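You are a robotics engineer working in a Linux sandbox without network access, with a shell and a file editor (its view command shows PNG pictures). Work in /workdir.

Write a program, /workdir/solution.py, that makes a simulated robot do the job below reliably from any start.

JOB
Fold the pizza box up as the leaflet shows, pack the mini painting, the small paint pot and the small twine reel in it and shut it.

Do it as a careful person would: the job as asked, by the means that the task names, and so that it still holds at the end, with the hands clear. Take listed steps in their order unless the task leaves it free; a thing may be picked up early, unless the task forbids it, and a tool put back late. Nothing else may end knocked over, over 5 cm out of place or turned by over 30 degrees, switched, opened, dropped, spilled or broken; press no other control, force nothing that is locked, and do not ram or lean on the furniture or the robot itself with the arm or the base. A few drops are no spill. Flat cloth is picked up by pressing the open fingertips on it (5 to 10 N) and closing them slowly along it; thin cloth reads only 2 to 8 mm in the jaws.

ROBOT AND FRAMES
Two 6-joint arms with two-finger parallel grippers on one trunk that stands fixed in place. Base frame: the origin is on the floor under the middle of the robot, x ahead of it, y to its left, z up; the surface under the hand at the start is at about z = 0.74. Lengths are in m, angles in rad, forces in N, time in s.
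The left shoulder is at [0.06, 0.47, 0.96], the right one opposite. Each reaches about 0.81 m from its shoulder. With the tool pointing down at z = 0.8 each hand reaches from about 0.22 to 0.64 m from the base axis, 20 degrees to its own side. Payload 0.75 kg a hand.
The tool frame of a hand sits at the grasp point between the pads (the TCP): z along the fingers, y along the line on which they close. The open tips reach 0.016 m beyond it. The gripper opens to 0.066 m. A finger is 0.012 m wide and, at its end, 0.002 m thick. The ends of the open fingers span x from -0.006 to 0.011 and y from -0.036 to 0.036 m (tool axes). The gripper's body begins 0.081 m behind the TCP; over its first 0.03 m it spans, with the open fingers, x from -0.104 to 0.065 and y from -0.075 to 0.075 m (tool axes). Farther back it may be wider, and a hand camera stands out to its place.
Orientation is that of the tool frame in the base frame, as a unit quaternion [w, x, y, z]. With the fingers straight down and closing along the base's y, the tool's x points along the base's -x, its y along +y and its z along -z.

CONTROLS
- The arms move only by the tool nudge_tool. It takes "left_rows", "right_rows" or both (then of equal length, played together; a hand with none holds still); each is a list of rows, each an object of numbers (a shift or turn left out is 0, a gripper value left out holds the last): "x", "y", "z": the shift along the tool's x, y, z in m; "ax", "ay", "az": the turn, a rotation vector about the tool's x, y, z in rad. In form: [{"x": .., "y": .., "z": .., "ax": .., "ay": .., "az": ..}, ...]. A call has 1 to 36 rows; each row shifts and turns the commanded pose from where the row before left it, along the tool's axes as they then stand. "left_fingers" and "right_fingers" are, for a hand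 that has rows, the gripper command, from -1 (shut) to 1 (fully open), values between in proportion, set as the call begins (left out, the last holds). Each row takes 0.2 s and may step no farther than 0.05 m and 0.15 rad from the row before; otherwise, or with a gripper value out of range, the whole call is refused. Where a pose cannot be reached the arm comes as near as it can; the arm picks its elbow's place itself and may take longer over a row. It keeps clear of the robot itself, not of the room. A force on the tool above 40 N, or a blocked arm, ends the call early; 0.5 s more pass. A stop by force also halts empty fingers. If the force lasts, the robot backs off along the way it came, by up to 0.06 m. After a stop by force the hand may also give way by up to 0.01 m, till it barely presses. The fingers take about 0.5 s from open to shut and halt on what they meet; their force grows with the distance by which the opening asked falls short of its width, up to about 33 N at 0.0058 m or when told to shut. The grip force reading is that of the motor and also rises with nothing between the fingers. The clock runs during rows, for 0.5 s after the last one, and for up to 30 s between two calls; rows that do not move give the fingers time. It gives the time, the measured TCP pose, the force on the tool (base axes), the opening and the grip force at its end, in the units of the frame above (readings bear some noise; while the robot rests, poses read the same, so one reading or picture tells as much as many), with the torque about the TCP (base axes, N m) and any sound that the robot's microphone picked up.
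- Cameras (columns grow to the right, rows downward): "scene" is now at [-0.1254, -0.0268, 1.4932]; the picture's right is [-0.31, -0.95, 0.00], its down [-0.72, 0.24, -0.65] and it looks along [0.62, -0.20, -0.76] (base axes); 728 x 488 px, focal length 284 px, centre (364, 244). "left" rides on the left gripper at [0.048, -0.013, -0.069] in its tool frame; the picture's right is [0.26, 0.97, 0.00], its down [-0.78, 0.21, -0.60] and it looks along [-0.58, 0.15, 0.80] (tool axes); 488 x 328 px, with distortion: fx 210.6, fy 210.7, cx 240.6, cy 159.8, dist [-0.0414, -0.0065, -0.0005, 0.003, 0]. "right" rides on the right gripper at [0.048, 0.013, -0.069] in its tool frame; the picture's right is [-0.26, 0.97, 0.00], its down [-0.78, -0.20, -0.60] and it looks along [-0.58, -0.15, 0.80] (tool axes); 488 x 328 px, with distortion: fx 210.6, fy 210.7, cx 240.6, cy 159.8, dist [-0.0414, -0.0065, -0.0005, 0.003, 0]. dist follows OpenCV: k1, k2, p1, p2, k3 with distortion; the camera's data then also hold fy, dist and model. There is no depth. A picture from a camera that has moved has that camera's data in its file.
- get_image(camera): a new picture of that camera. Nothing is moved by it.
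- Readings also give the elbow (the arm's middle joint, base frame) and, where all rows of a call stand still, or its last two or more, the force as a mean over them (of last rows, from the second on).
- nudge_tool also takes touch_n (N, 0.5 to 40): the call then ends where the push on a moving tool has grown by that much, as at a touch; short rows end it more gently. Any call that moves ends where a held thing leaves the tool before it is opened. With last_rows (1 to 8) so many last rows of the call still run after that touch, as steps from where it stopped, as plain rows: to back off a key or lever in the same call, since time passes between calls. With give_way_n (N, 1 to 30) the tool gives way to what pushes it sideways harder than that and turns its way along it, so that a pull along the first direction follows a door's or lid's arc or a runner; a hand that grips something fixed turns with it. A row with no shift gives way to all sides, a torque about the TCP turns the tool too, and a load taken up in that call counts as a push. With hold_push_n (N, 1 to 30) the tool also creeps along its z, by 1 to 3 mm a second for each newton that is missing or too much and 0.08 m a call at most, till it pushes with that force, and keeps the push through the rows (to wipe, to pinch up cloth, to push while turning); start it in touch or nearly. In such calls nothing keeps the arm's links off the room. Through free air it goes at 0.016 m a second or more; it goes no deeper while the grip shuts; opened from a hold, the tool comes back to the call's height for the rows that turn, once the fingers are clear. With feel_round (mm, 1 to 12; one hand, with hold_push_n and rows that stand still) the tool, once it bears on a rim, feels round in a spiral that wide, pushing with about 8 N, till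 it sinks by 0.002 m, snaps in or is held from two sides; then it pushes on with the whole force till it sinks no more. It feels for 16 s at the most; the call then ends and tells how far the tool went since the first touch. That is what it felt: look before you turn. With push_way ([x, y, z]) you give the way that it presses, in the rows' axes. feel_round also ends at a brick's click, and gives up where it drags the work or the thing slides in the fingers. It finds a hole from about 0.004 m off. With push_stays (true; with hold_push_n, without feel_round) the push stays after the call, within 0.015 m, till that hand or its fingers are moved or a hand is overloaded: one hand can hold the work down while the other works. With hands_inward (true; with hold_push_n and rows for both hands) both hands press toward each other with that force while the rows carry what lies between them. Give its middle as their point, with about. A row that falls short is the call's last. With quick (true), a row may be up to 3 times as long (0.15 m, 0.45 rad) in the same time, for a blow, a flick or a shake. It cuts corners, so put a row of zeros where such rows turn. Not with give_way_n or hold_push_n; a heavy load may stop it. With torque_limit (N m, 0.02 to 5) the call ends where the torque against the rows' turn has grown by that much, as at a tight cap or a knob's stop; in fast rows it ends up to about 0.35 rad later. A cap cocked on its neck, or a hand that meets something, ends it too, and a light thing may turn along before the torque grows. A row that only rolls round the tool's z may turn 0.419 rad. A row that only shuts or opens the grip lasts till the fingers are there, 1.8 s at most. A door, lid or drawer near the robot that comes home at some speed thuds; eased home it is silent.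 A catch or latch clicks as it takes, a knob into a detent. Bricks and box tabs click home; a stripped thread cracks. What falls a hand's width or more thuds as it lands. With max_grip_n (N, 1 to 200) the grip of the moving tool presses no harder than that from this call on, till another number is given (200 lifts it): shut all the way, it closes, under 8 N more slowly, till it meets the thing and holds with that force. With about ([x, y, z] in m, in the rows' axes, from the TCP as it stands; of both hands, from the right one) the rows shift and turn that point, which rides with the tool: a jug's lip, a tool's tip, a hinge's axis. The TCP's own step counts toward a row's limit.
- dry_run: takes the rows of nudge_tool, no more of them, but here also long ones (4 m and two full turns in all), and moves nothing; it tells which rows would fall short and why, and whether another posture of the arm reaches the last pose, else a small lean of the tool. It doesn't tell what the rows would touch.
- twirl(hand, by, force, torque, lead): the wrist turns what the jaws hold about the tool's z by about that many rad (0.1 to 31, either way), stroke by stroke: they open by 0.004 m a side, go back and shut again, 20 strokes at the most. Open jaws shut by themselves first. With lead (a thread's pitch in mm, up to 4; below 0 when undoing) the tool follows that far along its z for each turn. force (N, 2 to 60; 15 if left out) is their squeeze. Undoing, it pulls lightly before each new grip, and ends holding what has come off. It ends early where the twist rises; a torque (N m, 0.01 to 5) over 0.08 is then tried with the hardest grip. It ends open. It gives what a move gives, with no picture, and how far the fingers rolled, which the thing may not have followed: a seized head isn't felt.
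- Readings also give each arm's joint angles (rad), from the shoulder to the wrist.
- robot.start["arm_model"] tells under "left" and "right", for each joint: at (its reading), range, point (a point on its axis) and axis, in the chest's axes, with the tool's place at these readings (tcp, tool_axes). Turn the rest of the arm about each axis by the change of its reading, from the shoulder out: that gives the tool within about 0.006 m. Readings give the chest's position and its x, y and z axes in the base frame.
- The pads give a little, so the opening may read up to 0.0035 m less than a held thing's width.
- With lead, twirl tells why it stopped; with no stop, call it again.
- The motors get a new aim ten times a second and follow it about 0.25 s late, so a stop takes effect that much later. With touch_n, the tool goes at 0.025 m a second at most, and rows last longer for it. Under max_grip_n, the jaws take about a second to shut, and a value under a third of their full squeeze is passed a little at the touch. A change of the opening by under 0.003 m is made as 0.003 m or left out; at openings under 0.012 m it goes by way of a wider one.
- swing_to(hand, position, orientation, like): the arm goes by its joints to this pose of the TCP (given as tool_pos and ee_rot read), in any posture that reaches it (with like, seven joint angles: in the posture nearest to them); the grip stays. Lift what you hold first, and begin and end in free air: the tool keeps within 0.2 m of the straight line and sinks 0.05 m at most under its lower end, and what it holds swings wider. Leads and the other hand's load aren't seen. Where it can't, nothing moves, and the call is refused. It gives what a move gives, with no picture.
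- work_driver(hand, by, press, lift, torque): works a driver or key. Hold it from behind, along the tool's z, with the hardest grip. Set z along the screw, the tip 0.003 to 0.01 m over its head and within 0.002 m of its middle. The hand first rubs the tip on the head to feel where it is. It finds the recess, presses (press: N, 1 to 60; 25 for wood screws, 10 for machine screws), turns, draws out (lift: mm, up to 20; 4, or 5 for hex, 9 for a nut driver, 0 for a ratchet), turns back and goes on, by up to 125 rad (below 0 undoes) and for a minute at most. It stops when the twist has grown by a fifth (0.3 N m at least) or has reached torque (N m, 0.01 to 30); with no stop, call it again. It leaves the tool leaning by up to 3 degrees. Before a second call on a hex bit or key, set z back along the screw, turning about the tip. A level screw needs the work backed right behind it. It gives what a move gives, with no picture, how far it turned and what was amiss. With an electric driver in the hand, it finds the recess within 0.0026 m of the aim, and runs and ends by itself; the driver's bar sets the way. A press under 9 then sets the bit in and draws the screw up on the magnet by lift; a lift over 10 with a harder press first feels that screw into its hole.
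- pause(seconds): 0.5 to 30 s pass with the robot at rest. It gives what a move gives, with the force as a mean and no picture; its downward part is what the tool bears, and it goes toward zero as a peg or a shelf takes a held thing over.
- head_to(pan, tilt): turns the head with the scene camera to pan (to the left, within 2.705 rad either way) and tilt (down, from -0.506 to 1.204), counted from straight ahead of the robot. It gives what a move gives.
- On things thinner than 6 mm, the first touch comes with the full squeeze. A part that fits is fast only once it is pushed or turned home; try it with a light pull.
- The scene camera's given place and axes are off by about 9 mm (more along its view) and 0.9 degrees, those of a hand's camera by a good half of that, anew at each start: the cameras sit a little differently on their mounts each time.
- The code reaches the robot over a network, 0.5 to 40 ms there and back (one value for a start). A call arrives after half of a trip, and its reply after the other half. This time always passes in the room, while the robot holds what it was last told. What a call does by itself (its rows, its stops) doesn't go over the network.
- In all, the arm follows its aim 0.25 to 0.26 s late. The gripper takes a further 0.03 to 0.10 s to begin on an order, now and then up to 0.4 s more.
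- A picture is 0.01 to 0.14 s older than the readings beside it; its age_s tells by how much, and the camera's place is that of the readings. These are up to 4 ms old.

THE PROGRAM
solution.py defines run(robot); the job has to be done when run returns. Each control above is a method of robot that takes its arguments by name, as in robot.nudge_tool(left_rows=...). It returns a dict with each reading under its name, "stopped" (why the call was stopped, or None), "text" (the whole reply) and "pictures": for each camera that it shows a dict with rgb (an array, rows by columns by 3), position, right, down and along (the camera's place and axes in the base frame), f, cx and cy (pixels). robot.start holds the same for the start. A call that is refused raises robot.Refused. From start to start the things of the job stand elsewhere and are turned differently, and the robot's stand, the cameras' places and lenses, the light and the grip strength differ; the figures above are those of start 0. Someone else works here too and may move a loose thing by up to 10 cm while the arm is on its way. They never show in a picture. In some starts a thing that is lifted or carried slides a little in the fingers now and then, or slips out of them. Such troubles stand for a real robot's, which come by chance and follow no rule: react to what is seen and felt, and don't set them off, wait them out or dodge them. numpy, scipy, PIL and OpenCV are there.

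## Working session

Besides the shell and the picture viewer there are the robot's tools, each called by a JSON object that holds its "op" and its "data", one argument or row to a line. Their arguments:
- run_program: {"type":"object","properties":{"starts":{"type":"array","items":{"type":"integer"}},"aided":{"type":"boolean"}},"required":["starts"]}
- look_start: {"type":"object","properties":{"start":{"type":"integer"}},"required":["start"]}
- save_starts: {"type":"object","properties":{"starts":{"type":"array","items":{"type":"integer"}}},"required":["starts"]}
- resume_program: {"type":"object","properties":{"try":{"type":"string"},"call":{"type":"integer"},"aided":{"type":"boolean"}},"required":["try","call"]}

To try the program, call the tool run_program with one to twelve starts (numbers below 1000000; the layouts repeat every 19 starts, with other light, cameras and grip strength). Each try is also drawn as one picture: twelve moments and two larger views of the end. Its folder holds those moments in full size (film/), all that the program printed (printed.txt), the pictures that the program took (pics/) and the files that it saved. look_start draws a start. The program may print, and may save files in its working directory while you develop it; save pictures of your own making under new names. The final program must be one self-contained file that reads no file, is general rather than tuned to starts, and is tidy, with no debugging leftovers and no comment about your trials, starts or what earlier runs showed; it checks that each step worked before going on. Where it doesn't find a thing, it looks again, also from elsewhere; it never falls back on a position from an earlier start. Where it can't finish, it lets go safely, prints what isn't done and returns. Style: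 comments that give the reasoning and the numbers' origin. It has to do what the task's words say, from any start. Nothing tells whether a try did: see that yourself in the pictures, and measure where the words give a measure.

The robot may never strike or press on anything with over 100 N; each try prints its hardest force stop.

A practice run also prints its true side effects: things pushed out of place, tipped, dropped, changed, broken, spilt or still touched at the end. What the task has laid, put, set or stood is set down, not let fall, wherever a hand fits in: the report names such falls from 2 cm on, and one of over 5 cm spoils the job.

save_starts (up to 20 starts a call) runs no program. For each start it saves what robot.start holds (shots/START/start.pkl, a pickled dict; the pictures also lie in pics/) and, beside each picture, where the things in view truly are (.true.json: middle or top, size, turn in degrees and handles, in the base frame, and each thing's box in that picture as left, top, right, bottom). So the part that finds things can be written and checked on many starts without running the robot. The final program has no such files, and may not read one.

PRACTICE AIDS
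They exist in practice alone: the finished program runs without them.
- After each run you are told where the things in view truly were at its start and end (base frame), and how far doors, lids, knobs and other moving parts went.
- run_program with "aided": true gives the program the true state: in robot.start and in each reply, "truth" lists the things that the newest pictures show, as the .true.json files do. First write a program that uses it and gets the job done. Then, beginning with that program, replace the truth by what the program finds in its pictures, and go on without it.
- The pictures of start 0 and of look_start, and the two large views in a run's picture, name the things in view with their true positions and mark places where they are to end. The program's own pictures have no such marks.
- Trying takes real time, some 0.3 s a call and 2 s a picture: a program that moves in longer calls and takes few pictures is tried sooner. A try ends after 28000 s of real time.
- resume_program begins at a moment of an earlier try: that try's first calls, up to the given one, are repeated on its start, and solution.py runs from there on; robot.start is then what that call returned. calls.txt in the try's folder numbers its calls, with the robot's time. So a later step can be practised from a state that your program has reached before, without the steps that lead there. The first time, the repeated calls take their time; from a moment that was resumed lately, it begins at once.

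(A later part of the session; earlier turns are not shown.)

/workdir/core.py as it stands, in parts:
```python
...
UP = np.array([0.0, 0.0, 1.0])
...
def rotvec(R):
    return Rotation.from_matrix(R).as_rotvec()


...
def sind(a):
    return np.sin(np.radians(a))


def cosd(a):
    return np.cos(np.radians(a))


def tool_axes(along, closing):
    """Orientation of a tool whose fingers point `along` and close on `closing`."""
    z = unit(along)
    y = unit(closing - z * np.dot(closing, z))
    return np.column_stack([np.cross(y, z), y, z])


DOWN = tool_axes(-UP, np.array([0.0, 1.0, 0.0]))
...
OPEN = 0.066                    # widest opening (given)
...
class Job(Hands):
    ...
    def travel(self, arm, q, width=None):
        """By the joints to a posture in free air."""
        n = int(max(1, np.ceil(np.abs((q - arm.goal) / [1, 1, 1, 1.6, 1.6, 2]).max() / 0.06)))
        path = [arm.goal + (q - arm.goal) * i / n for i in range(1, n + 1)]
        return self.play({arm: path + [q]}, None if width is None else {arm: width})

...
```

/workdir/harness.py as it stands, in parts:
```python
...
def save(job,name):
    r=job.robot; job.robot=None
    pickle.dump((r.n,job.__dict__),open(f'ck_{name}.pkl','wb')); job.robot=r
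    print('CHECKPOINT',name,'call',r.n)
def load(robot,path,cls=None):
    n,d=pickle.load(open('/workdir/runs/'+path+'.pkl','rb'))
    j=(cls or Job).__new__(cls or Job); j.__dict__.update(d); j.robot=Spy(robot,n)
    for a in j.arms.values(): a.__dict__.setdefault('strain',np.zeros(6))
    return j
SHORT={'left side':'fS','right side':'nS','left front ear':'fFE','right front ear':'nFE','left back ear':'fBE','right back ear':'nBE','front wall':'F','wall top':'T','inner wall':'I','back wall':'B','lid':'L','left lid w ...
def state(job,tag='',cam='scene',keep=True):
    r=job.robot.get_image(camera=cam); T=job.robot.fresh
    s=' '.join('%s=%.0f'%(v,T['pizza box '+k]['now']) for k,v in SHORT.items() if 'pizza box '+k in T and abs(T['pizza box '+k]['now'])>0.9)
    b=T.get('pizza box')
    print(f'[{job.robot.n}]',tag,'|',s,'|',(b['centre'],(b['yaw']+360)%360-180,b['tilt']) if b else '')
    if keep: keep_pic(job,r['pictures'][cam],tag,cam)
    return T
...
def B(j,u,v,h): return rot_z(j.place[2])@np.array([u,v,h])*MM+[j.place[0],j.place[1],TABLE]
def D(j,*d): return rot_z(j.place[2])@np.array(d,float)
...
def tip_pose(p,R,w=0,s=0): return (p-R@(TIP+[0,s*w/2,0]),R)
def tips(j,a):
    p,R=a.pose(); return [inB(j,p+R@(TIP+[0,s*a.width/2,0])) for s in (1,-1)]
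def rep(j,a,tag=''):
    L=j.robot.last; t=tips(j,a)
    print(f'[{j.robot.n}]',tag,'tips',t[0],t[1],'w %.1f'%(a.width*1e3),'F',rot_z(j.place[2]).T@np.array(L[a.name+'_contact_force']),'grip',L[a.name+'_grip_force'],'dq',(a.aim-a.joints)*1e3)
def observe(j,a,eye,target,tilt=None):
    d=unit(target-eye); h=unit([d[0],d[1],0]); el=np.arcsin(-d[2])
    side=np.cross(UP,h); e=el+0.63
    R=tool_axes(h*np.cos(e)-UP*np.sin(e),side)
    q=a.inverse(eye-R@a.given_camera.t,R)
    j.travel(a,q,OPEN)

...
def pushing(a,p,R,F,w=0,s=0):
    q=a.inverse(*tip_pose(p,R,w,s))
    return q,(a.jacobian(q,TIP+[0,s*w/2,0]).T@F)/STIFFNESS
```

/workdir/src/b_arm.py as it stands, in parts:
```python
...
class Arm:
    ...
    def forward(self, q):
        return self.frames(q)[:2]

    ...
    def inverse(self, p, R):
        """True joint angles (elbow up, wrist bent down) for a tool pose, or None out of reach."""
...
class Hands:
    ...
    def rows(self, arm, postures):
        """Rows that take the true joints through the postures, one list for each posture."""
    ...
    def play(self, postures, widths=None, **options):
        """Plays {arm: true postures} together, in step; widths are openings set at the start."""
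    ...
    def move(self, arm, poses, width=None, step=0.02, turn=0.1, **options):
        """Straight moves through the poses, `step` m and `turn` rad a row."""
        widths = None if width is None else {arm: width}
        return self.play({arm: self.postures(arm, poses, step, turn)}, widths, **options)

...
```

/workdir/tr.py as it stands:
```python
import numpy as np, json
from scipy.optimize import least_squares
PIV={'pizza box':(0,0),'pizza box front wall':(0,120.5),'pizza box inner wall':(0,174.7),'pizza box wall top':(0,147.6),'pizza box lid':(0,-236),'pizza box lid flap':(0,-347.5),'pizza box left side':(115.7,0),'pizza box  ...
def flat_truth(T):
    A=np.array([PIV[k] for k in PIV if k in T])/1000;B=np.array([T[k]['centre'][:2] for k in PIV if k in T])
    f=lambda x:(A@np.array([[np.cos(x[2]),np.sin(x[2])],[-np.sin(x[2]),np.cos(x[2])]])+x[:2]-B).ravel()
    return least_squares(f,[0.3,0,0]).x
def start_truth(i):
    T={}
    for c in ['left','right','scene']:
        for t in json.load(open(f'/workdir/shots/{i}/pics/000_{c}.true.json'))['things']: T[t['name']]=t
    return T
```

{"op": "resume_program", "data": {
  "try": "008_start12",
  "call": 34,
  "aided": true
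}}

```text
start 12: the program ran to its end; ended at 101 s after 24 calls; force stops 0; side effects: kit box is still touched; picture: runs/015_start12/film.png
truly, at the start (base frame, m): pizza box middle [0.368, -0.109, 0.741], turned 165.0 degrees; mini painting middle [0.455, 0.193, 0.752], turned -92.0 degrees; pizza box inside top [0.367, -0.11, 0.743], turned 165.0 degrees; small paint pot middle [0.365, 0.197, 0.754], turned -92.0 degrees; small twine reel middle [0.288, 0.199, 0.754], turned -92.0 degrees; pizza box right side middle [0.256, -0.079, 0.741], turned to 0.0 degrees (shut 90.0, open 0.0); pizza box right front ear middle [0.287, 0.039, 0.741], turned to -0.0 degrees (shut 90.0, open 0.0); pizza box front wall middle [0.399, 0.008, 0.741], turned to -0.0 degrees (shut 90.0, open 0.0); pizza box right back ear middle [0.226, -0.196, 0.741], turned to 0.0 degrees (shut 90.0, open 0.0); pizza box wall top middle [0.406, 0.034, 0.741], turned to -0.0 degrees (shut 90.0, open 0.0); pizza box inner wall middle [0.412, 0.06, 0.741], turned to 0.0 degrees (shut 90.0, open 0.0); pizza box back wall middle [0.337, -0.226, 0.741], turned to -0.0 degrees (shut 90.0, open 0.0); pizza box left side middle [0.48, -0.138, 0.741], turned to 0.0 degrees (shut 90.0, open 0.0); pizza box left front ear middle [0.511, -0.02, 0.741], turned to -0.0 degrees (shut 90.0, open 0.0); pizza box left back ear middle [0.449, -0.255, 0.741], turned to 0.0 degrees (shut 90.0, open 0.0); kit tray middle [0.375, 0.196, 0.745], turned -92.0 degrees
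truly, at the end (base frame, m): pizza box middle [0.362, -0.108, 0.741], turned 163.0 degrees; mini painting middle [0.455, 0.193, 0.752], turned -92.0 degrees; pizza box inside top [0.361, -0.11, 0.743], turned 163.0 degrees; small paint pot middle [0.365, 0.197, 0.754], turned -92.0 degrees; small twine reel middle [0.288, 0.199, 0.754], turned -92.0 degrees; pizza box front wall middle [0.397, 0.007, 0.741], turned to 0.0 degrees (shut 90.0, open 0.0); pizza box left side middle [0.473, -0.141, 0.741], turned to 0.0 degrees (shut 90.0, open 0.0); pizza box wall top middle [0.404, 0.034, 0.742], turned to -0.0 degrees (shut 90.0, open 0.0); pizza box inner wall middle [0.412, 0.059, 0.742], turned to -0.0 degrees (shut 90.0, open 0.0); pizza box right front ear middle [0.286, 0.042, 0.742], turned to 0.0 degrees (shut 90.0, open 0.0); pizza box right side middle [0.251, -0.075, 0.741], turned to 0.0 degrees (shut 90.0, open 0.0); pizza box left back ear middle [0.438, -0.257, 0.742], turned to 0.0 degrees (shut 90.0, open 0.0); pizza box left front ear middle [0.508, -0.024, 0.741], turned to 0.0 degrees (shut 90.0, open 0.0); pizza box back wall middle [0.327, -0.224, 0.741], turned to 0.0 degrees (shut 90.0, open 0.0); box leaflet middle [0.643, -0.112, 0.873], turned -87.0 degrees; pizza box right back ear middle [0.217, -0.19, 0.742], turned to 0.0 degrees (shut 90.0, open 0.0)
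truly, parts that move: pizza box right side turns from 90 (shut) to 0 (open) degrees: 0 at the start, 0 to 0 on the way, 0 at the end; pizza box right front ear turns from 90 (shut) to 0 (open) degrees: -0 at the start, -0 to -0 on the way, 0 at the end; pizza box front wall turns from 90 (shut) to 0 (open) degrees: -0 at the start, -0 to -0 on the way, 0 at the end; pizza box right back ear turns from 90 (shut) to 0 (open) degrees: 0 at the start, 0 to 0 on the way, 0 at the end; pizza box wall top turns from 90 (shut) to 0 (open) degrees: -0 at the start, -0 to -0 on the way, -0 at the end; pizza box inner wall turns from 90 (shut) to 0 (open) degrees: 0 at the start, 0 to 0 on the way, -0 at the end; pizza box back wall turns from 90 (shut) to 0 (open) degrees: -0 at the start, -0 to -0 on the way, 0 at the end; pizza box left side turns from 90 (shut) to 0 (open) degrees: 0 at the start, 0 to 10.6 on the way, 0 at the end
[36] above tips [20.6 67.3  8. ] [-45.4  67.9   7.8] w 66.0 F [-6.1  4.4  3.3] grip 0.1 dq [  3.8  -7.4 -11.7  -6.5  -5.3   2.3]
[37] hold tips [20.9 67.6  5.9] [-45.1  67.7   5.6] w 66.0 F [ 4.3 -5.  20.5] grip 0.1 dq [ 3.3 35.7 21.4 31.5  7.7 -3.9]
CHECKPOINT hold call 37
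[39] above tips [ 79.2 -19.1  17.7] [144.6 -18.9   8.6] w 66.0 F [1.4 1.4 3.3] grip 0.1 dq [-0.7 -3.2 -3.5  2.4 -0.  -2. ]
[40] down tips [ 78.9 -19.8  10.1] [143.6 -20.    0.9] w 65.4 F [-1.  -1.2  9.5] grip 0.1 dq [-0.6  0.6 -3.2  3.2 -9.6 -8.3]
[41] down |  | ([0.368, -0.109, 0.741], -15.0, 0)
[42] in tips [ 72.9 -21.   10.5] [138.3 -20.8   1. ] w 66.0 F [12.9  3.8  6.6] grip 0.2 dq [65.8  0.1 16.4 22.1 15.1  3.3]
[43] in |  | ([0.367, -0.108, 0.741], -15.0, 0)
[44] t4 tips [ 72.  -21.3  11.7] [137.3 -21.3   2. ] w 66.0 F [13.7  3.7 -5.8] grip 0.4 dq [ 65.4 -39.    0.4  21.8  14.4   0.2]
[45] t4 | fS=2 | ([0.366, -0.108, 0.741], -15.0, 0)
[46] t8 tips [ 70.  -22.6  13.8] [135.2 -22.7   3.8] w 66.0 F [17.   8.8 -6.4] grip 0.1 dq [ 64.7 -37.7   9.   21.7  14.9  -0.7]
[47] t8 | fS=4 | ([0.365, -0.108, 0.741], -16.0, 0)
[48] t12 tips [ 69.4 -23.6  15.2] [134.6 -23.7   5.2] w 66.0 F [16.9  6.8 -7. ] grip 0.6 dq [ 65.6 -39.5   7.6  21.6  16.6   0.7]
[49] t12 | fS=5 | ([0.364, -0.108, 0.741], -16.0, 0)
[50] t20 tips [ 68.1 -24.3  19.8] [133.3 -24.3   9.6] w 66.0 F [18.7  8.5 -7. ] grip 0.3 dq [ 65.9 -42.8  11.6  21.2  15.    4.2]
[51] t20 | fS=11 | ([0.363, -0.108, 0.741], -16.0, 0)
[52] t30 tips [29.6 -7.7 27.5] [94.4 -3.5 15.8] w 66.0 F [ 5.3 10.  -5.8] grip 0.0 dq [ -9.  -38.2   2.4   3.8   4.3   4.9]
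[53] t30 |  | ([0.362, -0.108, 0.741], -17.0, 0)
[54] t40 tips [ 30.8 -11.6  32.6] [95.7 -8.1 21. ] w 66.0 F [ 7.1 10.7 -4.3] grip 0.0 dq [ -0.3 -39.5   3.2   3.2   4.1   8.9]
[55] t40 |  | ([0.362, -0.108, 0.741], -17.0, 0)
[56] t50 tips [ 29.9 -11.9  37.1] [94.9 -9.4 25.6] w 66.0 F [ 7.3 10.  -4.9] grip 0.1 dq [  1.1 -45.9  15.    2.4  -6.9   1.2]
[57] t50 |  | ([0.362, -0.108, 0.741], -17.0, 0)
CHECKPOINT up call 57
[58] t |  | ([0.362, -0.108, 0.741], -17.0, 0)
```

```bash
cd /workdir && cat >> harness.py <<'EOF'
def ang(j,k,cam='scene'):
    inv={v:n for n,v in SHORT.items()}
    for c in (cam,'scene','right','left'):
        j.robot.get_image(camera=c); t=j.robot.fresh.get('pizza box '+inv[k])
        if t: return t['now']
    return np.nan
EOF
cat > solution.py <<'EOF'
import sys; sys.path.insert(0,'/workdir')
from harness import *
def run(robot):
    j=load(robot,'015_start12/ck_hold'); a=j.arms['right']; l=j.arms['left']
    Rl=tool_axes(D(j,0,-sind(35),-cosd(35)),D(j,1,0,0))
    def R_(t): return tool_axes(D(j,sind(t),0,-cosd(t)),D(j,-1,0,0))   # -y finger is the outer (far) one
    w=OPEN; v=10
    j.travel(a,a.inverse(*tip_pose(B(j,146,v,60),R_(-8),w,-1)),w)
    for F,al in ((8,-4),(13,-4),(13,-12)):
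        R=R_(al)
        hold=lambda f:pushing(l,B(j,-10,70,5.8),Rl,D(j,f,0,-22))
        j.move(a,[tip_pose(B(j,146,v,8),R,w,-1)],step=0.01)
        j.move(a,[tip_pose(B(j,146,v,-2),R,w,-1)],step=0.003); rep(j,a,'down')
        fs=np.linspace(0,F,5)
        j.play({a:[pushing(a,B(j,139.6,v,0),R,D(j,-f,0,-2),w,-1) for f in fs],l:[hold(f) for f in fs]}); rep(j,a,'in')
        for t in (4,8,12,16,20,24,28,33,38,44,50):
            r=48
            j.play({a:[pushing(a,B(j,91.7+r*cosd(t),v,r*sind(t)),R,D(j,-F*cosd(t)-2*sind(t),0,-F*sind(t)+2*cosd(t)),w,-1)]})
            L=j.robot.last; tp=tips(j,a)[1]; th=ang(j,'fS','left')
            print(F,al,t,th,tp,L['right_contact_force'],'rel',tp[2]-0.9-(1.5+48*sind(th)-1.5*cosd(th)))
            if tp[0]<100: break
        if tp[0]>=100:
            state(j,'up','left'); save(j,'up'); break
        j.play({l:[hold(0)]})
        j.move(a,[tip_pose(B(j,110,v,50),R,w,-1),tip_pose(B(j,146,v,40),R,w,-1)]);state(j,'after','left')
EOF
```

```text
(no output)
```

{"op": "resume_program", "data": {
  "try": "015_start12",
  "call": 37,
  "aided": true
}}

```text
start 12: the program ran to its end; ended at 116 s after 47 calls; force stops 0; side effects: kit box is still touched; kit box left side is still touched; picture: runs/016_start12/film.png
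truly, at the start (base frame, m): pizza box middle [0.368, -0.109, 0.741], turned 165.0 degrees; mini painting middle [0.455, 0.193, 0.752], turned -92.0 degrees; pizza box inside top [0.367, -0.11, 0.743], turned 165.0 degrees; small paint pot middle [0.365, 0.197, 0.754], turned -92.0 degrees; small twine reel middle [0.288, 0.199, 0.754], turned -92.0 degrees; pizza box right side middle [0.256, -0.079, 0.741], turned to 0.0 degrees (shut 90.0, open 0.0); pizza box right front ear middle [0.287, 0.039, 0.741], turned to -0.0 degrees (shut 90.0, open 0.0); pizza box front wall middle [0.399, 0.008, 0.741], turned to -0.0 degrees (shut 90.0, open 0.0); pizza box right back ear middle [0.226, -0.196, 0.741], turned to 0.0 degrees (shut 90.0, open 0.0); pizza box wall top middle [0.406, 0.034, 0.741], turned to -0.0 degrees (shut 90.0, open 0.0); pizza box inner wall middle [0.412, 0.06, 0.741], turned to 0.0 degrees (shut 90.0, open 0.0); pizza box back wall middle [0.337, -0.226, 0.741], turned to -0.0 degrees (shut 90.0, open 0.0); pizza box left side middle [0.48, -0.138, 0.741], turned to 0.0 degrees (shut 90.0, open 0.0); pizza box left front ear middle [0.511, -0.02, 0.741], turned to -0.0 degrees (shut 90.0, open 0.0); pizza box left back ear middle [0.449, -0.255, 0.741], turned to 0.0 degrees (shut 90.0, open 0.0); kit tray middle [0.375, 0.196, 0.745], turned -92.0 degrees
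truly, at the end (base frame, m): pizza box middle [0.343, -0.076, 0.745], turned 148.0 degrees; mini painting middle [0.455, 0.193, 0.752], turned -92.0 degrees; pizza box inside top [0.342, -0.077, 0.746], turned 148.0 degrees; small paint pot middle [0.365, 0.197, 0.754], turned -92.0 degrees; small twine reel middle [0.288, 0.199, 0.754], turned -92.0 degrees; pizza box left side middle [0.441, -0.136, 0.75], turned to 13.4 degrees (shut 90.0, open 0.0); pizza box front wall middle [0.407, 0.027, 0.741], turned to 2.0 degrees (shut 90.0, open 0.0); pizza box wall top middle [0.422, 0.05, 0.742], turned to -0.0 degrees (shut 90.0, open 0.0); pizza box inner wall middle [0.436, 0.073, 0.742], turned to -0.0 degrees (shut 90.0, open 0.0); pizza box left front ear middle [0.505, -0.032, 0.747], turned to 1.1 degrees (shut 90.0, open 0.0); pizza box left back ear middle [0.377, -0.238, 0.754], turned to 0.0 degrees (shut 90.0, open 0.0); pizza box right front ear middle [0.31, 0.089, 0.742], turned to 1.9 degrees (shut 90.0, open 0.0); pizza box back wall middle [0.28, -0.178, 0.748], turned to -2.0 degrees (shut 90.0, open 0.0); pizza box right side middle [0.245, -0.015, 0.745], turned to 0.1 degrees (shut 90.0, open 0.0); box leaflet middle [0.643, -0.112, 0.873], turned -87.0 degrees; kit tray middle [0.375, 0.196, 0.745], turned -92.0 degrees
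truly, parts that move: pizza box right side turns from 90 (shut) to 0 (open) degrees: 0 at the start, 0 to 0.1 on the way, 0.1 at the end; pizza box right front ear turns from 90 (shut) to 0 (open) degrees: -0 at the start, -0 to 1.9 on the way, 1.9 at the end; pizza box front wall turns from 90 (shut) to 0 (open) degrees: -0 at the start, -0 to 2 on the way, 2 at the end; pizza box right back ear turns from 90 (shut) to 0 (open) degrees: 0 at the start, 0 to 0 on the way, 0 at the end; pizza box wall top turns from 90 (shut) to 0 (open) degrees: -0 at the start, -0 to -0 on the way, -0 at the end; pizza box inner wall turns from 90 (shut) to 0 (open) degrees: 0 at the start, 0 to 0 on the way, -0 at the end; pizza box back wall turns from 90 (shut) to 0 (open) degrees: -0 at the start, -2 to -0 on the way, -2 at the end; pizza box left side turns from 90 (shut) to 0 (open) degrees: 0 at the start, 0 to 13.4 on the way, 13.4 at the end
[40] down tips [79.2 10.2  5. ] [144.7  10.    0.7] w 65.7 F [-3.3 -4.8  7.1] grip 0.0 dq [ -2.3  -3.3   2.9   5.  -12.7  -8.5]
[41] in tips [73.8  8.6  5.3] [139.6   8.8   0.7] w 66.0 F [19.4 10.4  5.7] grip 0.1 dq [72.5  0.9 11.8 24.  20.6  6.2]
8 -4 4 1.3 [136.3   5.5   1.7] [10.6, -3.3, -6.1] rel -0.3095126347429077
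8 -4 8 3.6 [135.3   5.2   3.6] [17.9, 3.2, -5.9] rel -0.29029084244085457
8 -4 12 5.8 [134.4   4.5   5.3] [19.0, 4.0, -6.0] rel -0.45056799629836686
8 -4 16 8.1 [133.    3.8   7.3] [18.5, 4.5, -7.6] rel -0.4065674218584219
8 -4 20 9.1 [132.1   2.4   8.1] [17.3, 1.7, -7.7] rel -0.3749705802936756
8 -4 24 10.2 [131.5   2.2  10.1] [19.0, 3.5, -6.9] rel 0.722368544375346
8 -4 28 0.0 [91.4 28.8 14.1] [8.5, 10.9, -4.4] rel 13.227186632258315
[58] after |  | ([0.361, -0.103, 0.741], -19.0, 0)
[60] down tips [82.2  8.6  4.9] [147.8   8.7   0.7] w 65.7 F [-3.3 -5.   8.5] grip 0.1 dq [-1.1 -3.1  2.6  5.  -9.7 -4.5]
[61] in tips [65.2  7.4  6.4] [131.    6.9   0.9] w 66.0 F [11.  -6.   6.1] grip 0.1 dq [104.2   5.6  12.3  37.2  10.6 -15.9]
13 -4 4 0.5 [127.1   6.8   0.9] [12.2, -5.3, -5.5] rel -0.4572474321290817
13 -4 8 0.8 [121.2   5.7   1.2] [9.5, -7.1, -6.3] rel -0.4100353515398095
13 -4 12 0.6 [117.9   5.8   0.8] [17.5, 1.7, -4.7] rel -0.5964008064208276
13 -4 16 1.6 [115.9   6.    2. ] [18.8, 1.7, -5.4] rel -0.2548644570570815
13 -4 20 4.4 [114.   5.   4.] [9.0, -6.9, -5.6] rel -0.5521866730878471
13 -4 24 4.8 [112.6   4.3   4.6] [14.0, -1.4, -6.8] rel -0.2913105043953528
13 -4 28 6.1 [112.4   4.3   5.4] [17.7, 1.2, -6.7] rel -0.57204254539419
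13 -4 33 9.9 [110.6   3.4   9. ] [18.8, 3.4, -7.4] rel -0.17042392055147104
13 -4 38 10.9 [109.2   2.3  10.6] [18.5, 4.1, -7.5] rel 0.5709401960208815
13 -4 44 12.3 [106.5   0.4  12.3] [18.3, 5.1, -8.3] rel 1.1636129109760116
13 -4 50 13.4 [105.8   0.   14.2] [17.2, 5.2, -8.9] rel 2.1807323058032697
[84] up | fS=13 fFE=1 nFE=2 F=2 B=-2 | ([0.343, -0.076, 0.745], -32.0, 2)
CHECKPOINT up call 84
```

```bash
cd /workdir && cat > tg.py <<'EOF'
from tr import *
for i in range(19):
    T=start_truth(i); p=flat_truth(T); l=T.get('box leaflet'); t=T['kit tray']
    s=T.get([k for k in T if 'shirt' in k or 'cloth' in k or 'rag' in k][0]) if any('shirt' in k or 'cloth' in k or 'rag' in k for k in T) else None
    print(i,'box %.3f %.3f %5.1f'%(p[0],p[1],np.degrees(p[2])),'| leaf',l and (l['centre'][:2],l['yaw'],l['size']),'| tray',t['centre'][:2],t['yaw'],'|',[k for k in T if not k.startswith('pizza') and k not in('box leaflet','kit tray','mini painting','small paint pot','small twine reel')])
EOF
python3 tg.py
cat > solution.py <<'EOF'
import sys; sys.path.insert(0,'/workdir')
from harness import *
def run(robot):
    j=load(robot,'008_start12/ck_cal'); a=j.arms['right']
    def ok(p,R):
        p0,R0=a.forward(a.aim); rows=[]
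        for p1,R1 in ((p+[0.1,0,0.1],R),(p+[0.1,0,0],R),(p,R)):
            v=np.r_[R0.T@(p1-p0),rotvec(R0.T@R1)]; rows.append(dict(zip(("x","y","z","ax","ay","az"),v.tolist()))); p0,R0=p1,R1
        return robot.dry_run(right_rows=rows)['text']
    X=np.array([1.,0,0]);Y=np.array([0,1.,0])
    for name,R in (('rail',tool_axes(-UP,-X)),('cam',DOWN),('housing',tool_axes(-UP,-Y))):
        for z in (0.757,0.77,0.79):
            print(name,z,ok(np.array([0.15,-0.15,z]),R)[:400])
EOF
```

```text
0 box 0.372 -0.217   5.3 | leaf None | tray [0.372, 0.1] -99.0 | []
1 box 0.349 -0.054 -35.3 | leaf None | tray [0.436, 0.253] -102.0 | []
2 box 0.330 -0.053 -22.5 | leaf None | tray [0.471, 0.261] 107.0 | ['yellow t-shirt']
3 box 0.418 -0.153   9.0 | leaf None | tray [0.411, 0.168] 97.0 | []
4 box 0.349 -0.105  11.6 | leaf None | tray [0.361, 0.204] -85.0 | []
5 box 0.293 -0.194  -2.8 | leaf ([0.58, -0.266], -94.0, [0.42, 0.193, 0.265]) | tray [0.457, 0.136] 73.0 | ['yellow t-shirt']
6 box 0.381 -0.150 -19.1 | leaf None | tray [0.55, 0.116] 88.0 | []
7 box 0.327 -0.166  -7.2 | leaf None | tray [0.365, 0.148] -75.0 | []
8 box 0.309 -0.058 -14.5 | leaf None | tray [0.474, 0.292] -93.0 | []
9 box 0.257 -0.064   6.2 | leaf ([0.621, -0.154], -95.0, [0.42, 0.193, 0.265]) | tray [0.467, 0.264] 104.0 | []
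10 box 0.386 -0.138  -1.1 | leaf None | tray [0.477, 0.21] 72.0 | []
11 box 0.383 -0.256  26.5 | leaf None | tray [0.428, 0.104] -86.0 | []
12 box 0.368 -0.109 -14.8 | leaf None | tray [0.375, 0.196] -92.0 | []
13 box 0.385 -0.135  -3.9 | leaf None | tray [0.44, 0.198] 99.0 | []
14 box 0.323 -0.203   1.1 | leaf ([0.635, -0.231], -93.0, [0.42, 0.193, 0.265]) | tray [0.488, 0.096] -72.0 | []
15 box 0.299 -0.081  10.9 | leaf None | tray [0.38, 0.267] 92.0 | ['yellow t-shirt']Traceback (most recent call last):
  File "/workdir/tg.py", line 3, in <module>
    T=start_truth(i); p=flat_truth(T); l=T.get('box leaflet'); t=T['kit tray']
                                                                 ~^^^^^^^^^^^^
KeyError: 'kit tray'
```

{"op": "resume_program", "data": {
  "try": "008_start12",
  "call": 34
}}

```text
start 12: the program ran to its end; ended at 77 s after 9 calls; force stops 0; side effects: none; picture: runs/017_start12/film.png
truly, at the start (base frame, m): pizza box middle [0.368, -0.109, 0.741], turned 165.0 degrees; mini painting middle [0.455, 0.193, 0.752], turned -92.0 degrees; pizza box inside top [0.367, -0.11, 0.743], turned 165.0 degrees; small paint pot middle [0.365, 0.197, 0.754], turned -92.0 degrees; small twine reel middle [0.288, 0.199, 0.754], turned -92.0 degrees; pizza box right side middle [0.256, -0.079, 0.741], turned to 0.0 degrees (shut 90.0, open 0.0); pizza box right front ear middle [0.287, 0.039, 0.741], turned to -0.0 degrees (shut 90.0, open 0.0); pizza box front wall middle [0.399, 0.008, 0.741], turned to -0.0 degrees (shut 90.0, open 0.0); pizza box right back ear middle [0.226, -0.196, 0.741], turned to 0.0 degrees (shut 90.0, open 0.0); pizza box wall top middle [0.406, 0.034, 0.741], turned to -0.0 degrees (shut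 90.0, open 0.0); pizza box inner wall middle [0.412, 0.06, 0.741], turned to 0.0 degrees (shut 90.0, open 0.0); pizza box back wall middle [0.337, -0.226, 0.741], turned to -0.0 degrees (shut 90.0, open 0.0); pizza box left side middle [0.48, -0.138, 0.741], turned to 0.0 degrees (shut 90.0, open 0.0); pizza box left front ear middle [0.511, -0.02, 0.741], turned to -0.0 degrees (shut 90.0, open 0.0); pizza box left back ear middle [0.449, -0.255, 0.741], turned to 0.0 degrees (shut 90.0, open 0.0); kit tray middle [0.375, 0.196, 0.745], turned -92.0 degrees
truly, at the end (base frame, m): pizza box middle [0.368, -0.109, 0.741], turned 165.0 degrees; mini painting middle [0.455, 0.193, 0.752], turned -92.0 degrees; pizza box inside top [0.367, -0.11, 0.743], turned 165.0 degrees; small paint pot middle [0.365, 0.197, 0.754], turned -92.0 degrees; small twine reel middle [0.288, 0.199, 0.754], turned -92.0 degrees; pizza box lid flap middle [0.279, -0.445, 0.741], turned to 0.0 degrees (shut 90.0, open 0.0); pizza box lid middle [0.308, -0.337, 0.741], turned to 0.0 degrees (shut 90.0, open 0.0); yellow t-shirt middle [0.515, 0.455, 0.762], its own corners (two of the hem, then the upper outer ends) [[0.566, 0.478, 0.743], [0.511, 0.449, 0.742], [0.483, 0.517, 0.741], [0.559, 0.34, 0.741]], the middle of its top edge [0.47, 0.42, 0.742], 22% lying open; pizza box left lid wing middle [0.409, -0.367, 0.741], turned to 0.0 degrees (shut 90.0, open 0.0); pizza box right lid wing middle [0.204, -0.313, 0.741], turned to 0.0 degrees (shut 90.0, open 0.0); kit tray middle [0.375, 0.196, 0.745], turned -92.0 degrees; pizza box back wall middle [0.337, -0.226, 0.741], turned to -0.0 degrees (shut 90.0, open 0.0); pizza box left back ear middle [0.449, -0.255, 0.741], turned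 to 0.0 degrees (shut 90.0, open 0.0)
truly, parts that move: pizza box right side turns from 90 (shut) to 0 (open) degrees: 0 at the start, 0 to 0 on the way, 0 at the end; pizza box right front ear turns from 90 (shut) to 0 (open) degrees: -0 at the start, -0 to -0 on the way, -0 at the end; pizza box front wall turns from 90 (shut) to 0 (open) degrees: -0 at the start, -0 to -0 on the way, -0 at the end; pizza box right back ear turns from 90 (shut) to 0 (open) degrees: 0 at the start, 0 to 0 on the way, 0 at the end; pizza box wall top turns from 90 (shut) to 0 (open) degrees: -0 at the start, -0 to -0 on the way, -0 at the end; pizza box inner wall turns from 90 (shut) to 0 (open) degrees: 0 at the start, 0 to 0 on the way, 0 at the end; pizza box back wall turns from 90 (shut) to 0 (open) degrees: -0 at the start, -0 to -0 on the way, -0 at the end; pizza box left side turns from 90 (shut) to 0 (open) degrees: 0 at the start, 0 to 0 on the way, 0 at the end
rail 0.757 right hand would fall short: row 2, 3 (row 2: the arm would meet the robot's body; short by 0.006 m and 0.0 rad; no clear posture reaches the last pose from here)
rail 0.77 right hand would fall short: row 3 (row 3: the arm would meet the robot's body; short by 0.086 m and 0.0 rad; no clear posture reaches the last pose from here)
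rail 0.79 right hand would fall short: row 3 (row 3: the arm would meet the robot's body; short by 0.084 m and 0.0 rad; no clear posture reaches the last pose from here)
cam 0.757 right hand would fall short: row 3 (row 3: the arm would meet the robot's body; short by 0.089 m and 0.0 rad; no clear posture reaches the last pose from here)
cam 0.77 right hand would fall short: row 3 (row 3: the arm would meet the robot's body; short by 0.055 m and 0.0 rad; no clear posture reaches the last pose from here)
cam 0.79 right hand would fall short: row 3 (row 3: the arm would meet the robot's body; short by 0.054 m and 0.0 rad; no clear posture reaches the last pose from here)
housing 0.757 right hand would fall short: row 3 (row 3: the arm would meet the robot's body; short by 0.056 m and 0.0 rad; no clear posture reaches the last pose from here)
housing 0.77 right hand would fall short: row 3 (row 3: the arm would meet the robot's body; short by 0.056 m and 0.0 rad; no clear posture reaches the last pose from here)
housing 0.79 right hand would fall short: row 3 (row 3: the arm would meet the robot's body; short by 0.051 m and 0.0 rad; no clear posture reaches the last pose from here)
```

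```bash
cd /workdir && cat > solution.py <<'EOF'
import sys; sys.path.insert(0,'/workdir')
from harness import *
def run(robot):
    j=load(robot,'008_start12/ck_cal'); a=j.arms['right']; l=j.arms['left']
    observe(j,l,B(j,60,200,70),B(j,125,0,10))
    def R_(t): return tool_axes(D(j,sind(t),0,-cosd(t)),D(j,-1,0,0))   # -y finger is the outer (far) one
    R=R_(-2.0); w=0.060; ua=83; N=22
    j.travel(a,a.inverse(*tip_pose(B(j,ua,0,60),R,w,1)),w)
    j.move(a,[tip_pose(B(j,ua,0,8),R,w,1)],step=0.01); rep(j,a,'above')
    j.play({a:[pushing(a,B(j,ua,0,3),R,-UP*f,w,1) for f in np.linspace(0,N,6)]}); rep(j,a,'down')
    state(j,'down','left')
    j.play({a:[pushing(a,B(j,ua,0,3),R,-UP*N,w,1)]*5},{a:0},max_grip_n=10); rep(j,a,'closed')
    state(j,'closed','left')
    ua=tips(j,a)[0][0]; w=a.width
    for t in (2,6,10,15,20,25,30,35,40):
        j.play({a:[pushing(a,B(j,ua,0,3),R_(t),-UP*N,w,1)]}); rep(j,a,'t%d'%t)
        state(j,'t%d'%t,'left')
    save(j,'up')
    state(j,'t','right')
EOF
```

```text
(no output)
```

{"op": "resume_program", "data": {
  "try": "008_start12",
  "call": 34,
  "aided": true
}}

```text
start 12: the program ran to its end; ended at 106 s after 26 calls; force stops 0; side effects: kit box is still touched; picture: runs/018_start12/film.png
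truly, at the start (base frame, m): pizza box middle [0.368, -0.109, 0.741], turned 165.0 degrees; mini painting middle [0.455, 0.193, 0.752], turned -92.0 degrees; pizza box inside top [0.367, -0.11, 0.743], turned 165.0 degrees; small paint pot middle [0.365, 0.197, 0.754], turned -92.0 degrees; small twine reel middle [0.288, 0.199, 0.754], turned -92.0 degrees; pizza box right side middle [0.256, -0.079, 0.741], turned to 0.0 degrees (shut 90.0, open 0.0); pizza box right front ear middle [0.287, 0.039, 0.741], turned to -0.0 degrees (shut 90.0, open 0.0); pizza box front wall middle [0.399, 0.008, 0.741], turned to -0.0 degrees (shut 90.0, open 0.0); pizza box right back ear middle [0.226, -0.196, 0.741], turned to 0.0 degrees (shut 90.0, open 0.0); pizza box wall top middle [0.406, 0.034, 0.741], turned to -0.0 degrees (shut 90.0, open 0.0); pizza box inner wall middle [0.412, 0.06, 0.741], turned to 0.0 degrees (shut 90.0, open 0.0); pizza box back wall middle [0.337, -0.226, 0.741], turned to -0.0 degrees (shut 90.0, open 0.0); pizza box left side middle [0.48, -0.138, 0.741], turned to 0.0 degrees (shut 90.0, open 0.0); pizza box left front ear middle [0.511, -0.02, 0.741], turned to -0.0 degrees (shut 90.0, open 0.0); pizza box left back ear middle [0.449, -0.255, 0.741], turned to 0.0 degrees (shut 90.0, open 0.0); kit tray middle [0.375, 0.196, 0.745], turned -92.0 degrees
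truly, at the end (base frame, m): pizza box middle [0.376, -0.114, 0.741], turned 165.0 degrees; mini painting middle [0.455, 0.193, 0.752], turned -92.0 degrees; pizza box inside top [0.376, -0.116, 0.743], turned 165.0 degrees; small paint pot middle [0.365, 0.197, 0.754], turned -92.0 degrees; small twine reel middle [0.288, 0.199, 0.754], turned -92.0 degrees; pizza box left side middle [0.488, -0.144, 0.742], turned to 0.1 degrees (shut 90.0, open 0.0); pizza box left front ear middle [0.52, -0.026, 0.742], turned to 0.1 degrees (shut 90.0, open 0.0); pizza box front wall middle [0.408, 0.003, 0.742], turned to 0.0 degrees (shut 90.0, open 0.0); pizza box wall top middle [0.415, 0.029, 0.742], turned to -0.0 degrees (shut 90.0, open 0.0); pizza box inner wall middle [0.423, 0.055, 0.742], turned to -0.0 degrees (shut 90.0, open 0.0); pizza box left back ear middle [0.456, -0.26, 0.742], turned to 0.1 degrees (shut 90.0, open 0.0); pizza box back wall middle [0.345, -0.23, 0.741], turned to 0.0 degrees (shut 90.0, open 0.0); box leaflet middle [0.643, -0.112, 0.873], turned -87.0 degrees; pizza box right side middle [0.265, -0.084, 0.742], turned to -0.0 degrees (shut 90.0, open 0.0); pizza box right front ear middle [0.297, 0.035, 0.742], turned to 0.0 degrees (shut 90.0, open 0.0); pizza box right back ear middle [0.233, -0.2, 0.742], turned to 0.1 degrees (shut 90.0, open 0.0)
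truly, parts that move: pizza box right side turns from 90 (shut) to 0 (open) degrees: 0 at the start, 0 to 0 on the way, -0 at the end; pizza box right front ear turns from 90 (shut) to 0 (open) degrees: -0 at the start, -0 to -0 on the way, 0 at the end; pizza box front wall turns from 90 (shut) to 0 (open) degrees: -0 at the start, -0 to -0 on the way, 0 at the end; pizza box right back ear turns from 90 (shut) to 0 (open) degrees: 0 at the start, 0 to 0.1 on the way, 0.1 at the end; pizza box wall top turns from 90 (shut) to 0 (open) degrees: -0 at the start, -0 to -0 on the way, -0 at the end; pizza box inner wall turns from 90 (shut) to 0 (open) degrees: 0 at the start, 0 to 0 on the way, -0 at the end; pizza box back wall turns from 90 (shut) to 0 (open) degrees: -0 at the start, -0 to 0.1 on the way, 0 at the end; pizza box left side turns from 90 (shut) to 0 (open) degrees: 0 at the start, 0 to 9.4 on the way, 0.1 at the end
[37] above tips [82.8  1.6  8.2] [142.9   1.8   6.4] w 60.1 F [0.5 2.3 2.3] grip 0.0 dq [ -2.3 -10.1   9.1   3.8  -7.5  -8.1]
[38] down tips [82.7  1.2  3.2] [142.8   1.5   1.7] w 60.1 F [ 1.8  2.8 28.6] grip 0.4 dq [-2.1 34.9 20.2 -3.2 -9.2 -4.6]
[39] down |  | ([0.368, -0.109, 0.741], -15.0, 0)
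[40] closed tips [83.1  1.5  3.2] [139.4   1.9   1.4] w 56.4 F [-3.9 -4.2 28.9] grip 9.3 dq [ -3.7  33.5  22.3  -6.2 -14.2  -2.6]
[41] closed |  | ([0.368, -0.109, 0.741], -15.0, 0)
[42] t2 tips [82.8  1.2  3.2] [139.2   1.6   5.3] w 56.4 F [ 4.2  7.6 15.8] grip 9.5 dq [  0.7   1.8  26.9  -7.5 -10.4   8. ]
[43] t2 | fS=5 | ([0.368, -0.109, 0.741], -15.0, 0)
[44] t6 tips [82.9  1.1  3.2] [138.7   1.5   9. ] w 56.1 F [ 5.5  8.3 14.7] grip 7.6 dq [ 1.1  1.4 28.6 -5.7 -7.6 10.3]
[45] t6 | fS=9 | ([0.368, -0.109, 0.741], -15.0, 0)
[46] t10 tips [84.5  1.3  3.6] [124.5   1.6  10.4] w 40.6 F [-0.   0.5 16.7] grip 0.0 dq [-8.6  5.2 18.6 -2.5 -5.5  0.6]
[47] t10 |  | ([0.369, -0.109, 0.741], -15.0, 0)
[48] t15 tips [87.6  0.8  3.6] [109.2   1.1   9.1] w 22.3 F [-1.6  3.7 13.9] grip 0.0 dq [-15.8   4.7  10.4  -4.8  -2.4  -0.6]
[49] t15 |  | ([0.372, -0.11, 0.741], -15.0, 0)
[50] t20 tips [95.3 -0.1  3.8] [95.3 -0.1  3.8] w 0.0 F [-1.4  1.5  5.6] grip 14.2 dq [-19.1  -3.3   8.9  -1.8   0.    3.8]
[51] t20 |  | ([0.377, -0.111, 0.741], -15.0, 0)
[52] t25 tips [96.5 -0.8  3.6] [96.5 -0.8  3.6] w 0.0 F [1.7 9.7 6.3] grip 14.8 dq [-14.  -11.1  17.7  -5.7  -4.4   5.2]
[53] t25 |  | ([0.377, -0.112, 0.741], -15.0, 0)
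[54] t30 tips [96.4 -1.4  3.8] [96.4 -1.4  3.8] w 0.0 F [ 3.4 10.8  3.8] grip 14.0 dq [ -9.8 -13.2  16.1  -6.6   0.2  10.4]
[55] t30 |  | ([0.377, -0.112, 0.741], -15.0, 0)
[56] t35 tips [96.3 -3.6  4.2] [96.3 -3.6  4.2] w 0.0 F [1.7 4.4 1.4] grip 14.2 dq [ -4.4 -13.3  12.3  -7.4  -1.1   5.1]
[57] t35 |  | ([0.376, -0.114, 0.741], -15.0, 0)
[58] t40 tips [96.5 -4.3  3.8] [96.5 -4.3  3.8] w 0.0 F [-1.2  0.1 13.8] grip 13.7 dq [-2.8  6.7 18.7 -1.7 -5.8  8.3]
[59] t40 |  | ([0.376, -0.114, 0.741], -15.0, 0)
CHECKPOINT up call 59
[60] t |  | ([0.376, -0.114, 0.741], -15.0, 0)
```

View /workdir/runs/018_start12/sheet.png

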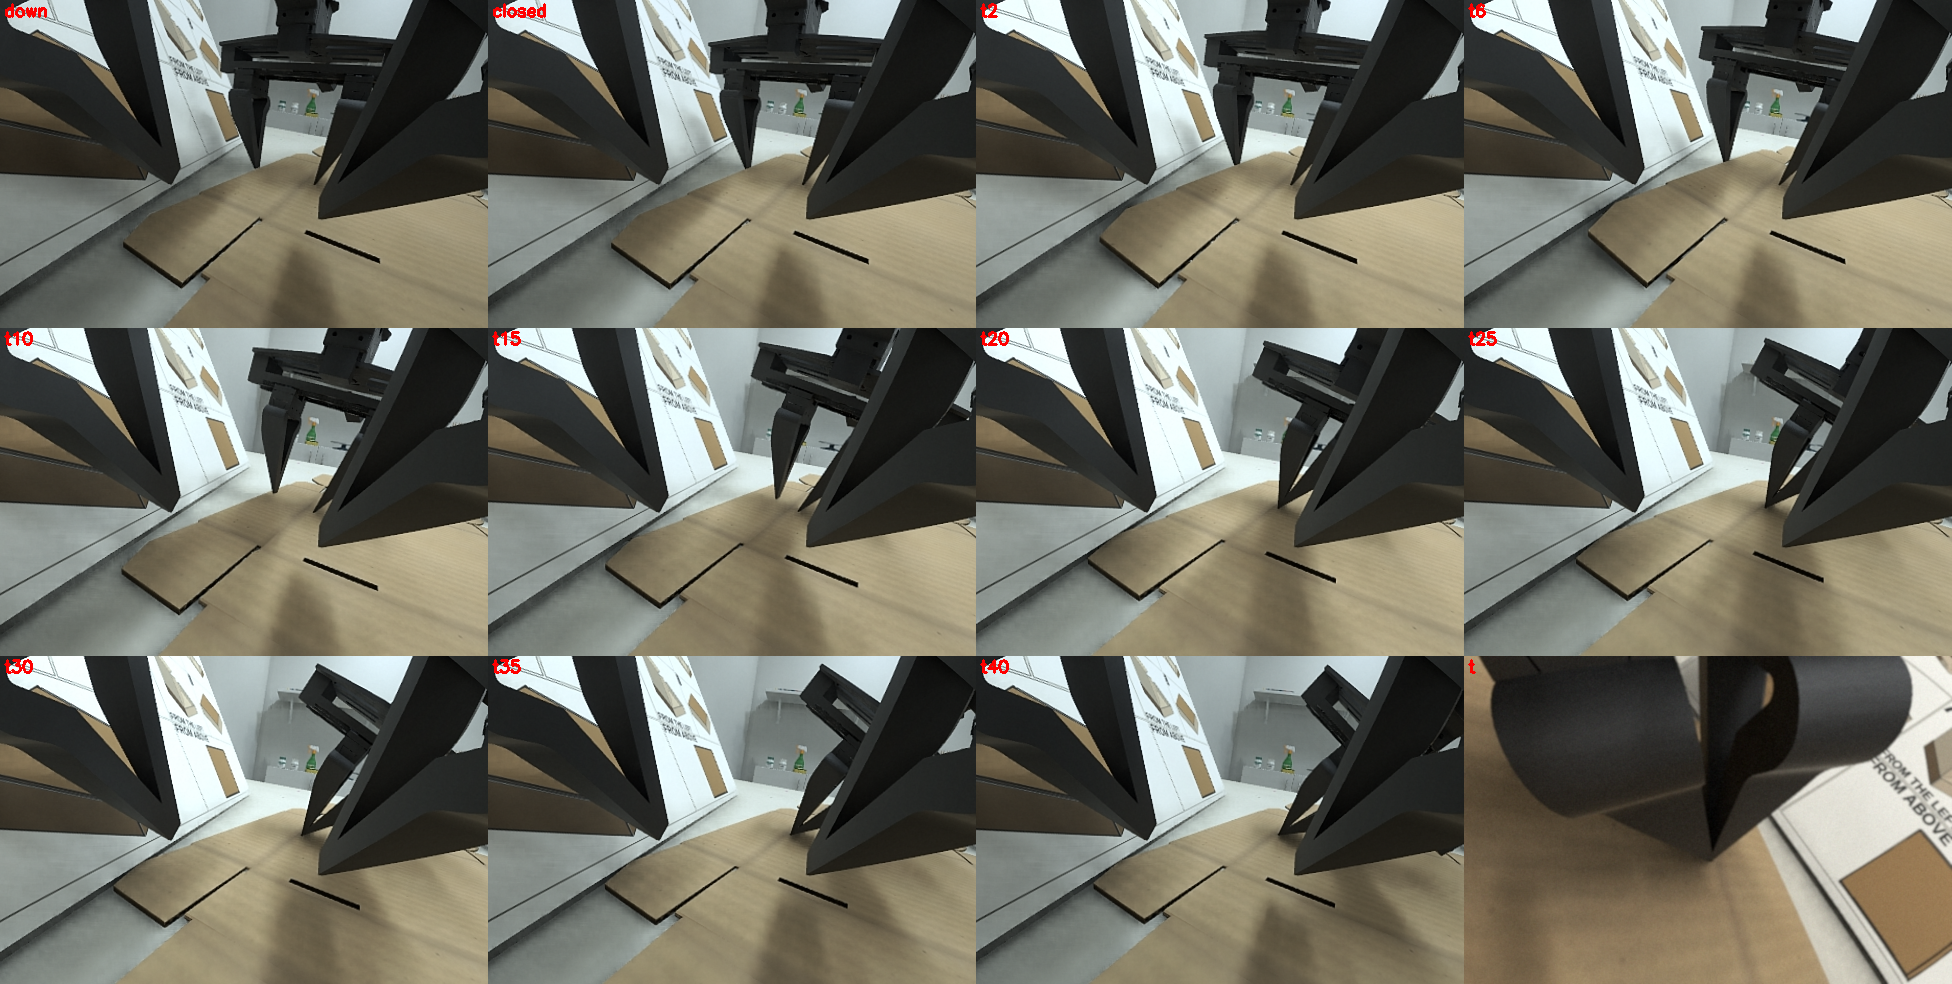

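```bash
cd /workdir && cat > solution.py <<'EOF'
import sys; sys.path.insert(0,'/workdir')
from harness import *
def run(robot):
    j=load(robot,'008_start12/ck_cal'); a=j.arms['right']; l=j.arms['left']
    observe(j,l,B(j,60,200,70),B(j,125,0,10))
    def R_(t): return tool_axes(D(j,sind(t),0,-cosd(t)),D(j,-1,0,0))   # -y finger is the outer (far) one
    R=R_(-3.0); w=0.060; ua=83; N=26
    j.travel(a,a.inverse(*tip_pose(B(j,ua,0,60),R,w,1)),w)
    j.move(a,[tip_pose(B(j,ua,0,8),R,w,1)],step=0.01); rep(j,a,'above')
    j.play({a:[pushing(a,B(j,ua,0,3),R,-UP*f,w,1) for f in np.linspace(0,N,6)]}); rep(j,a,'down')
    j.play({a:[pushing(a,B(j,ua,0,3),R,-UP*N,w,1)]*5},{a:0},max_grip_n=16); rep(j,a,'closed')
    state(j,'closed','left')
    ua=tips(j,a)[0][0]; w=a.width
    for t in (1,5,9,13,17,21,25,30,35,40):
        j.play({a:[pushing(a,B(j,ua,0,3),R_(t),-UP*N,w,1)]}); rep(j,a,'t%d'%t)
        state(j,'t%d'%t,'left')
        if a.width<0.04: return
    save(j,'up')
    state(j,'t','right')
EOF
```

```text
(no output)
```

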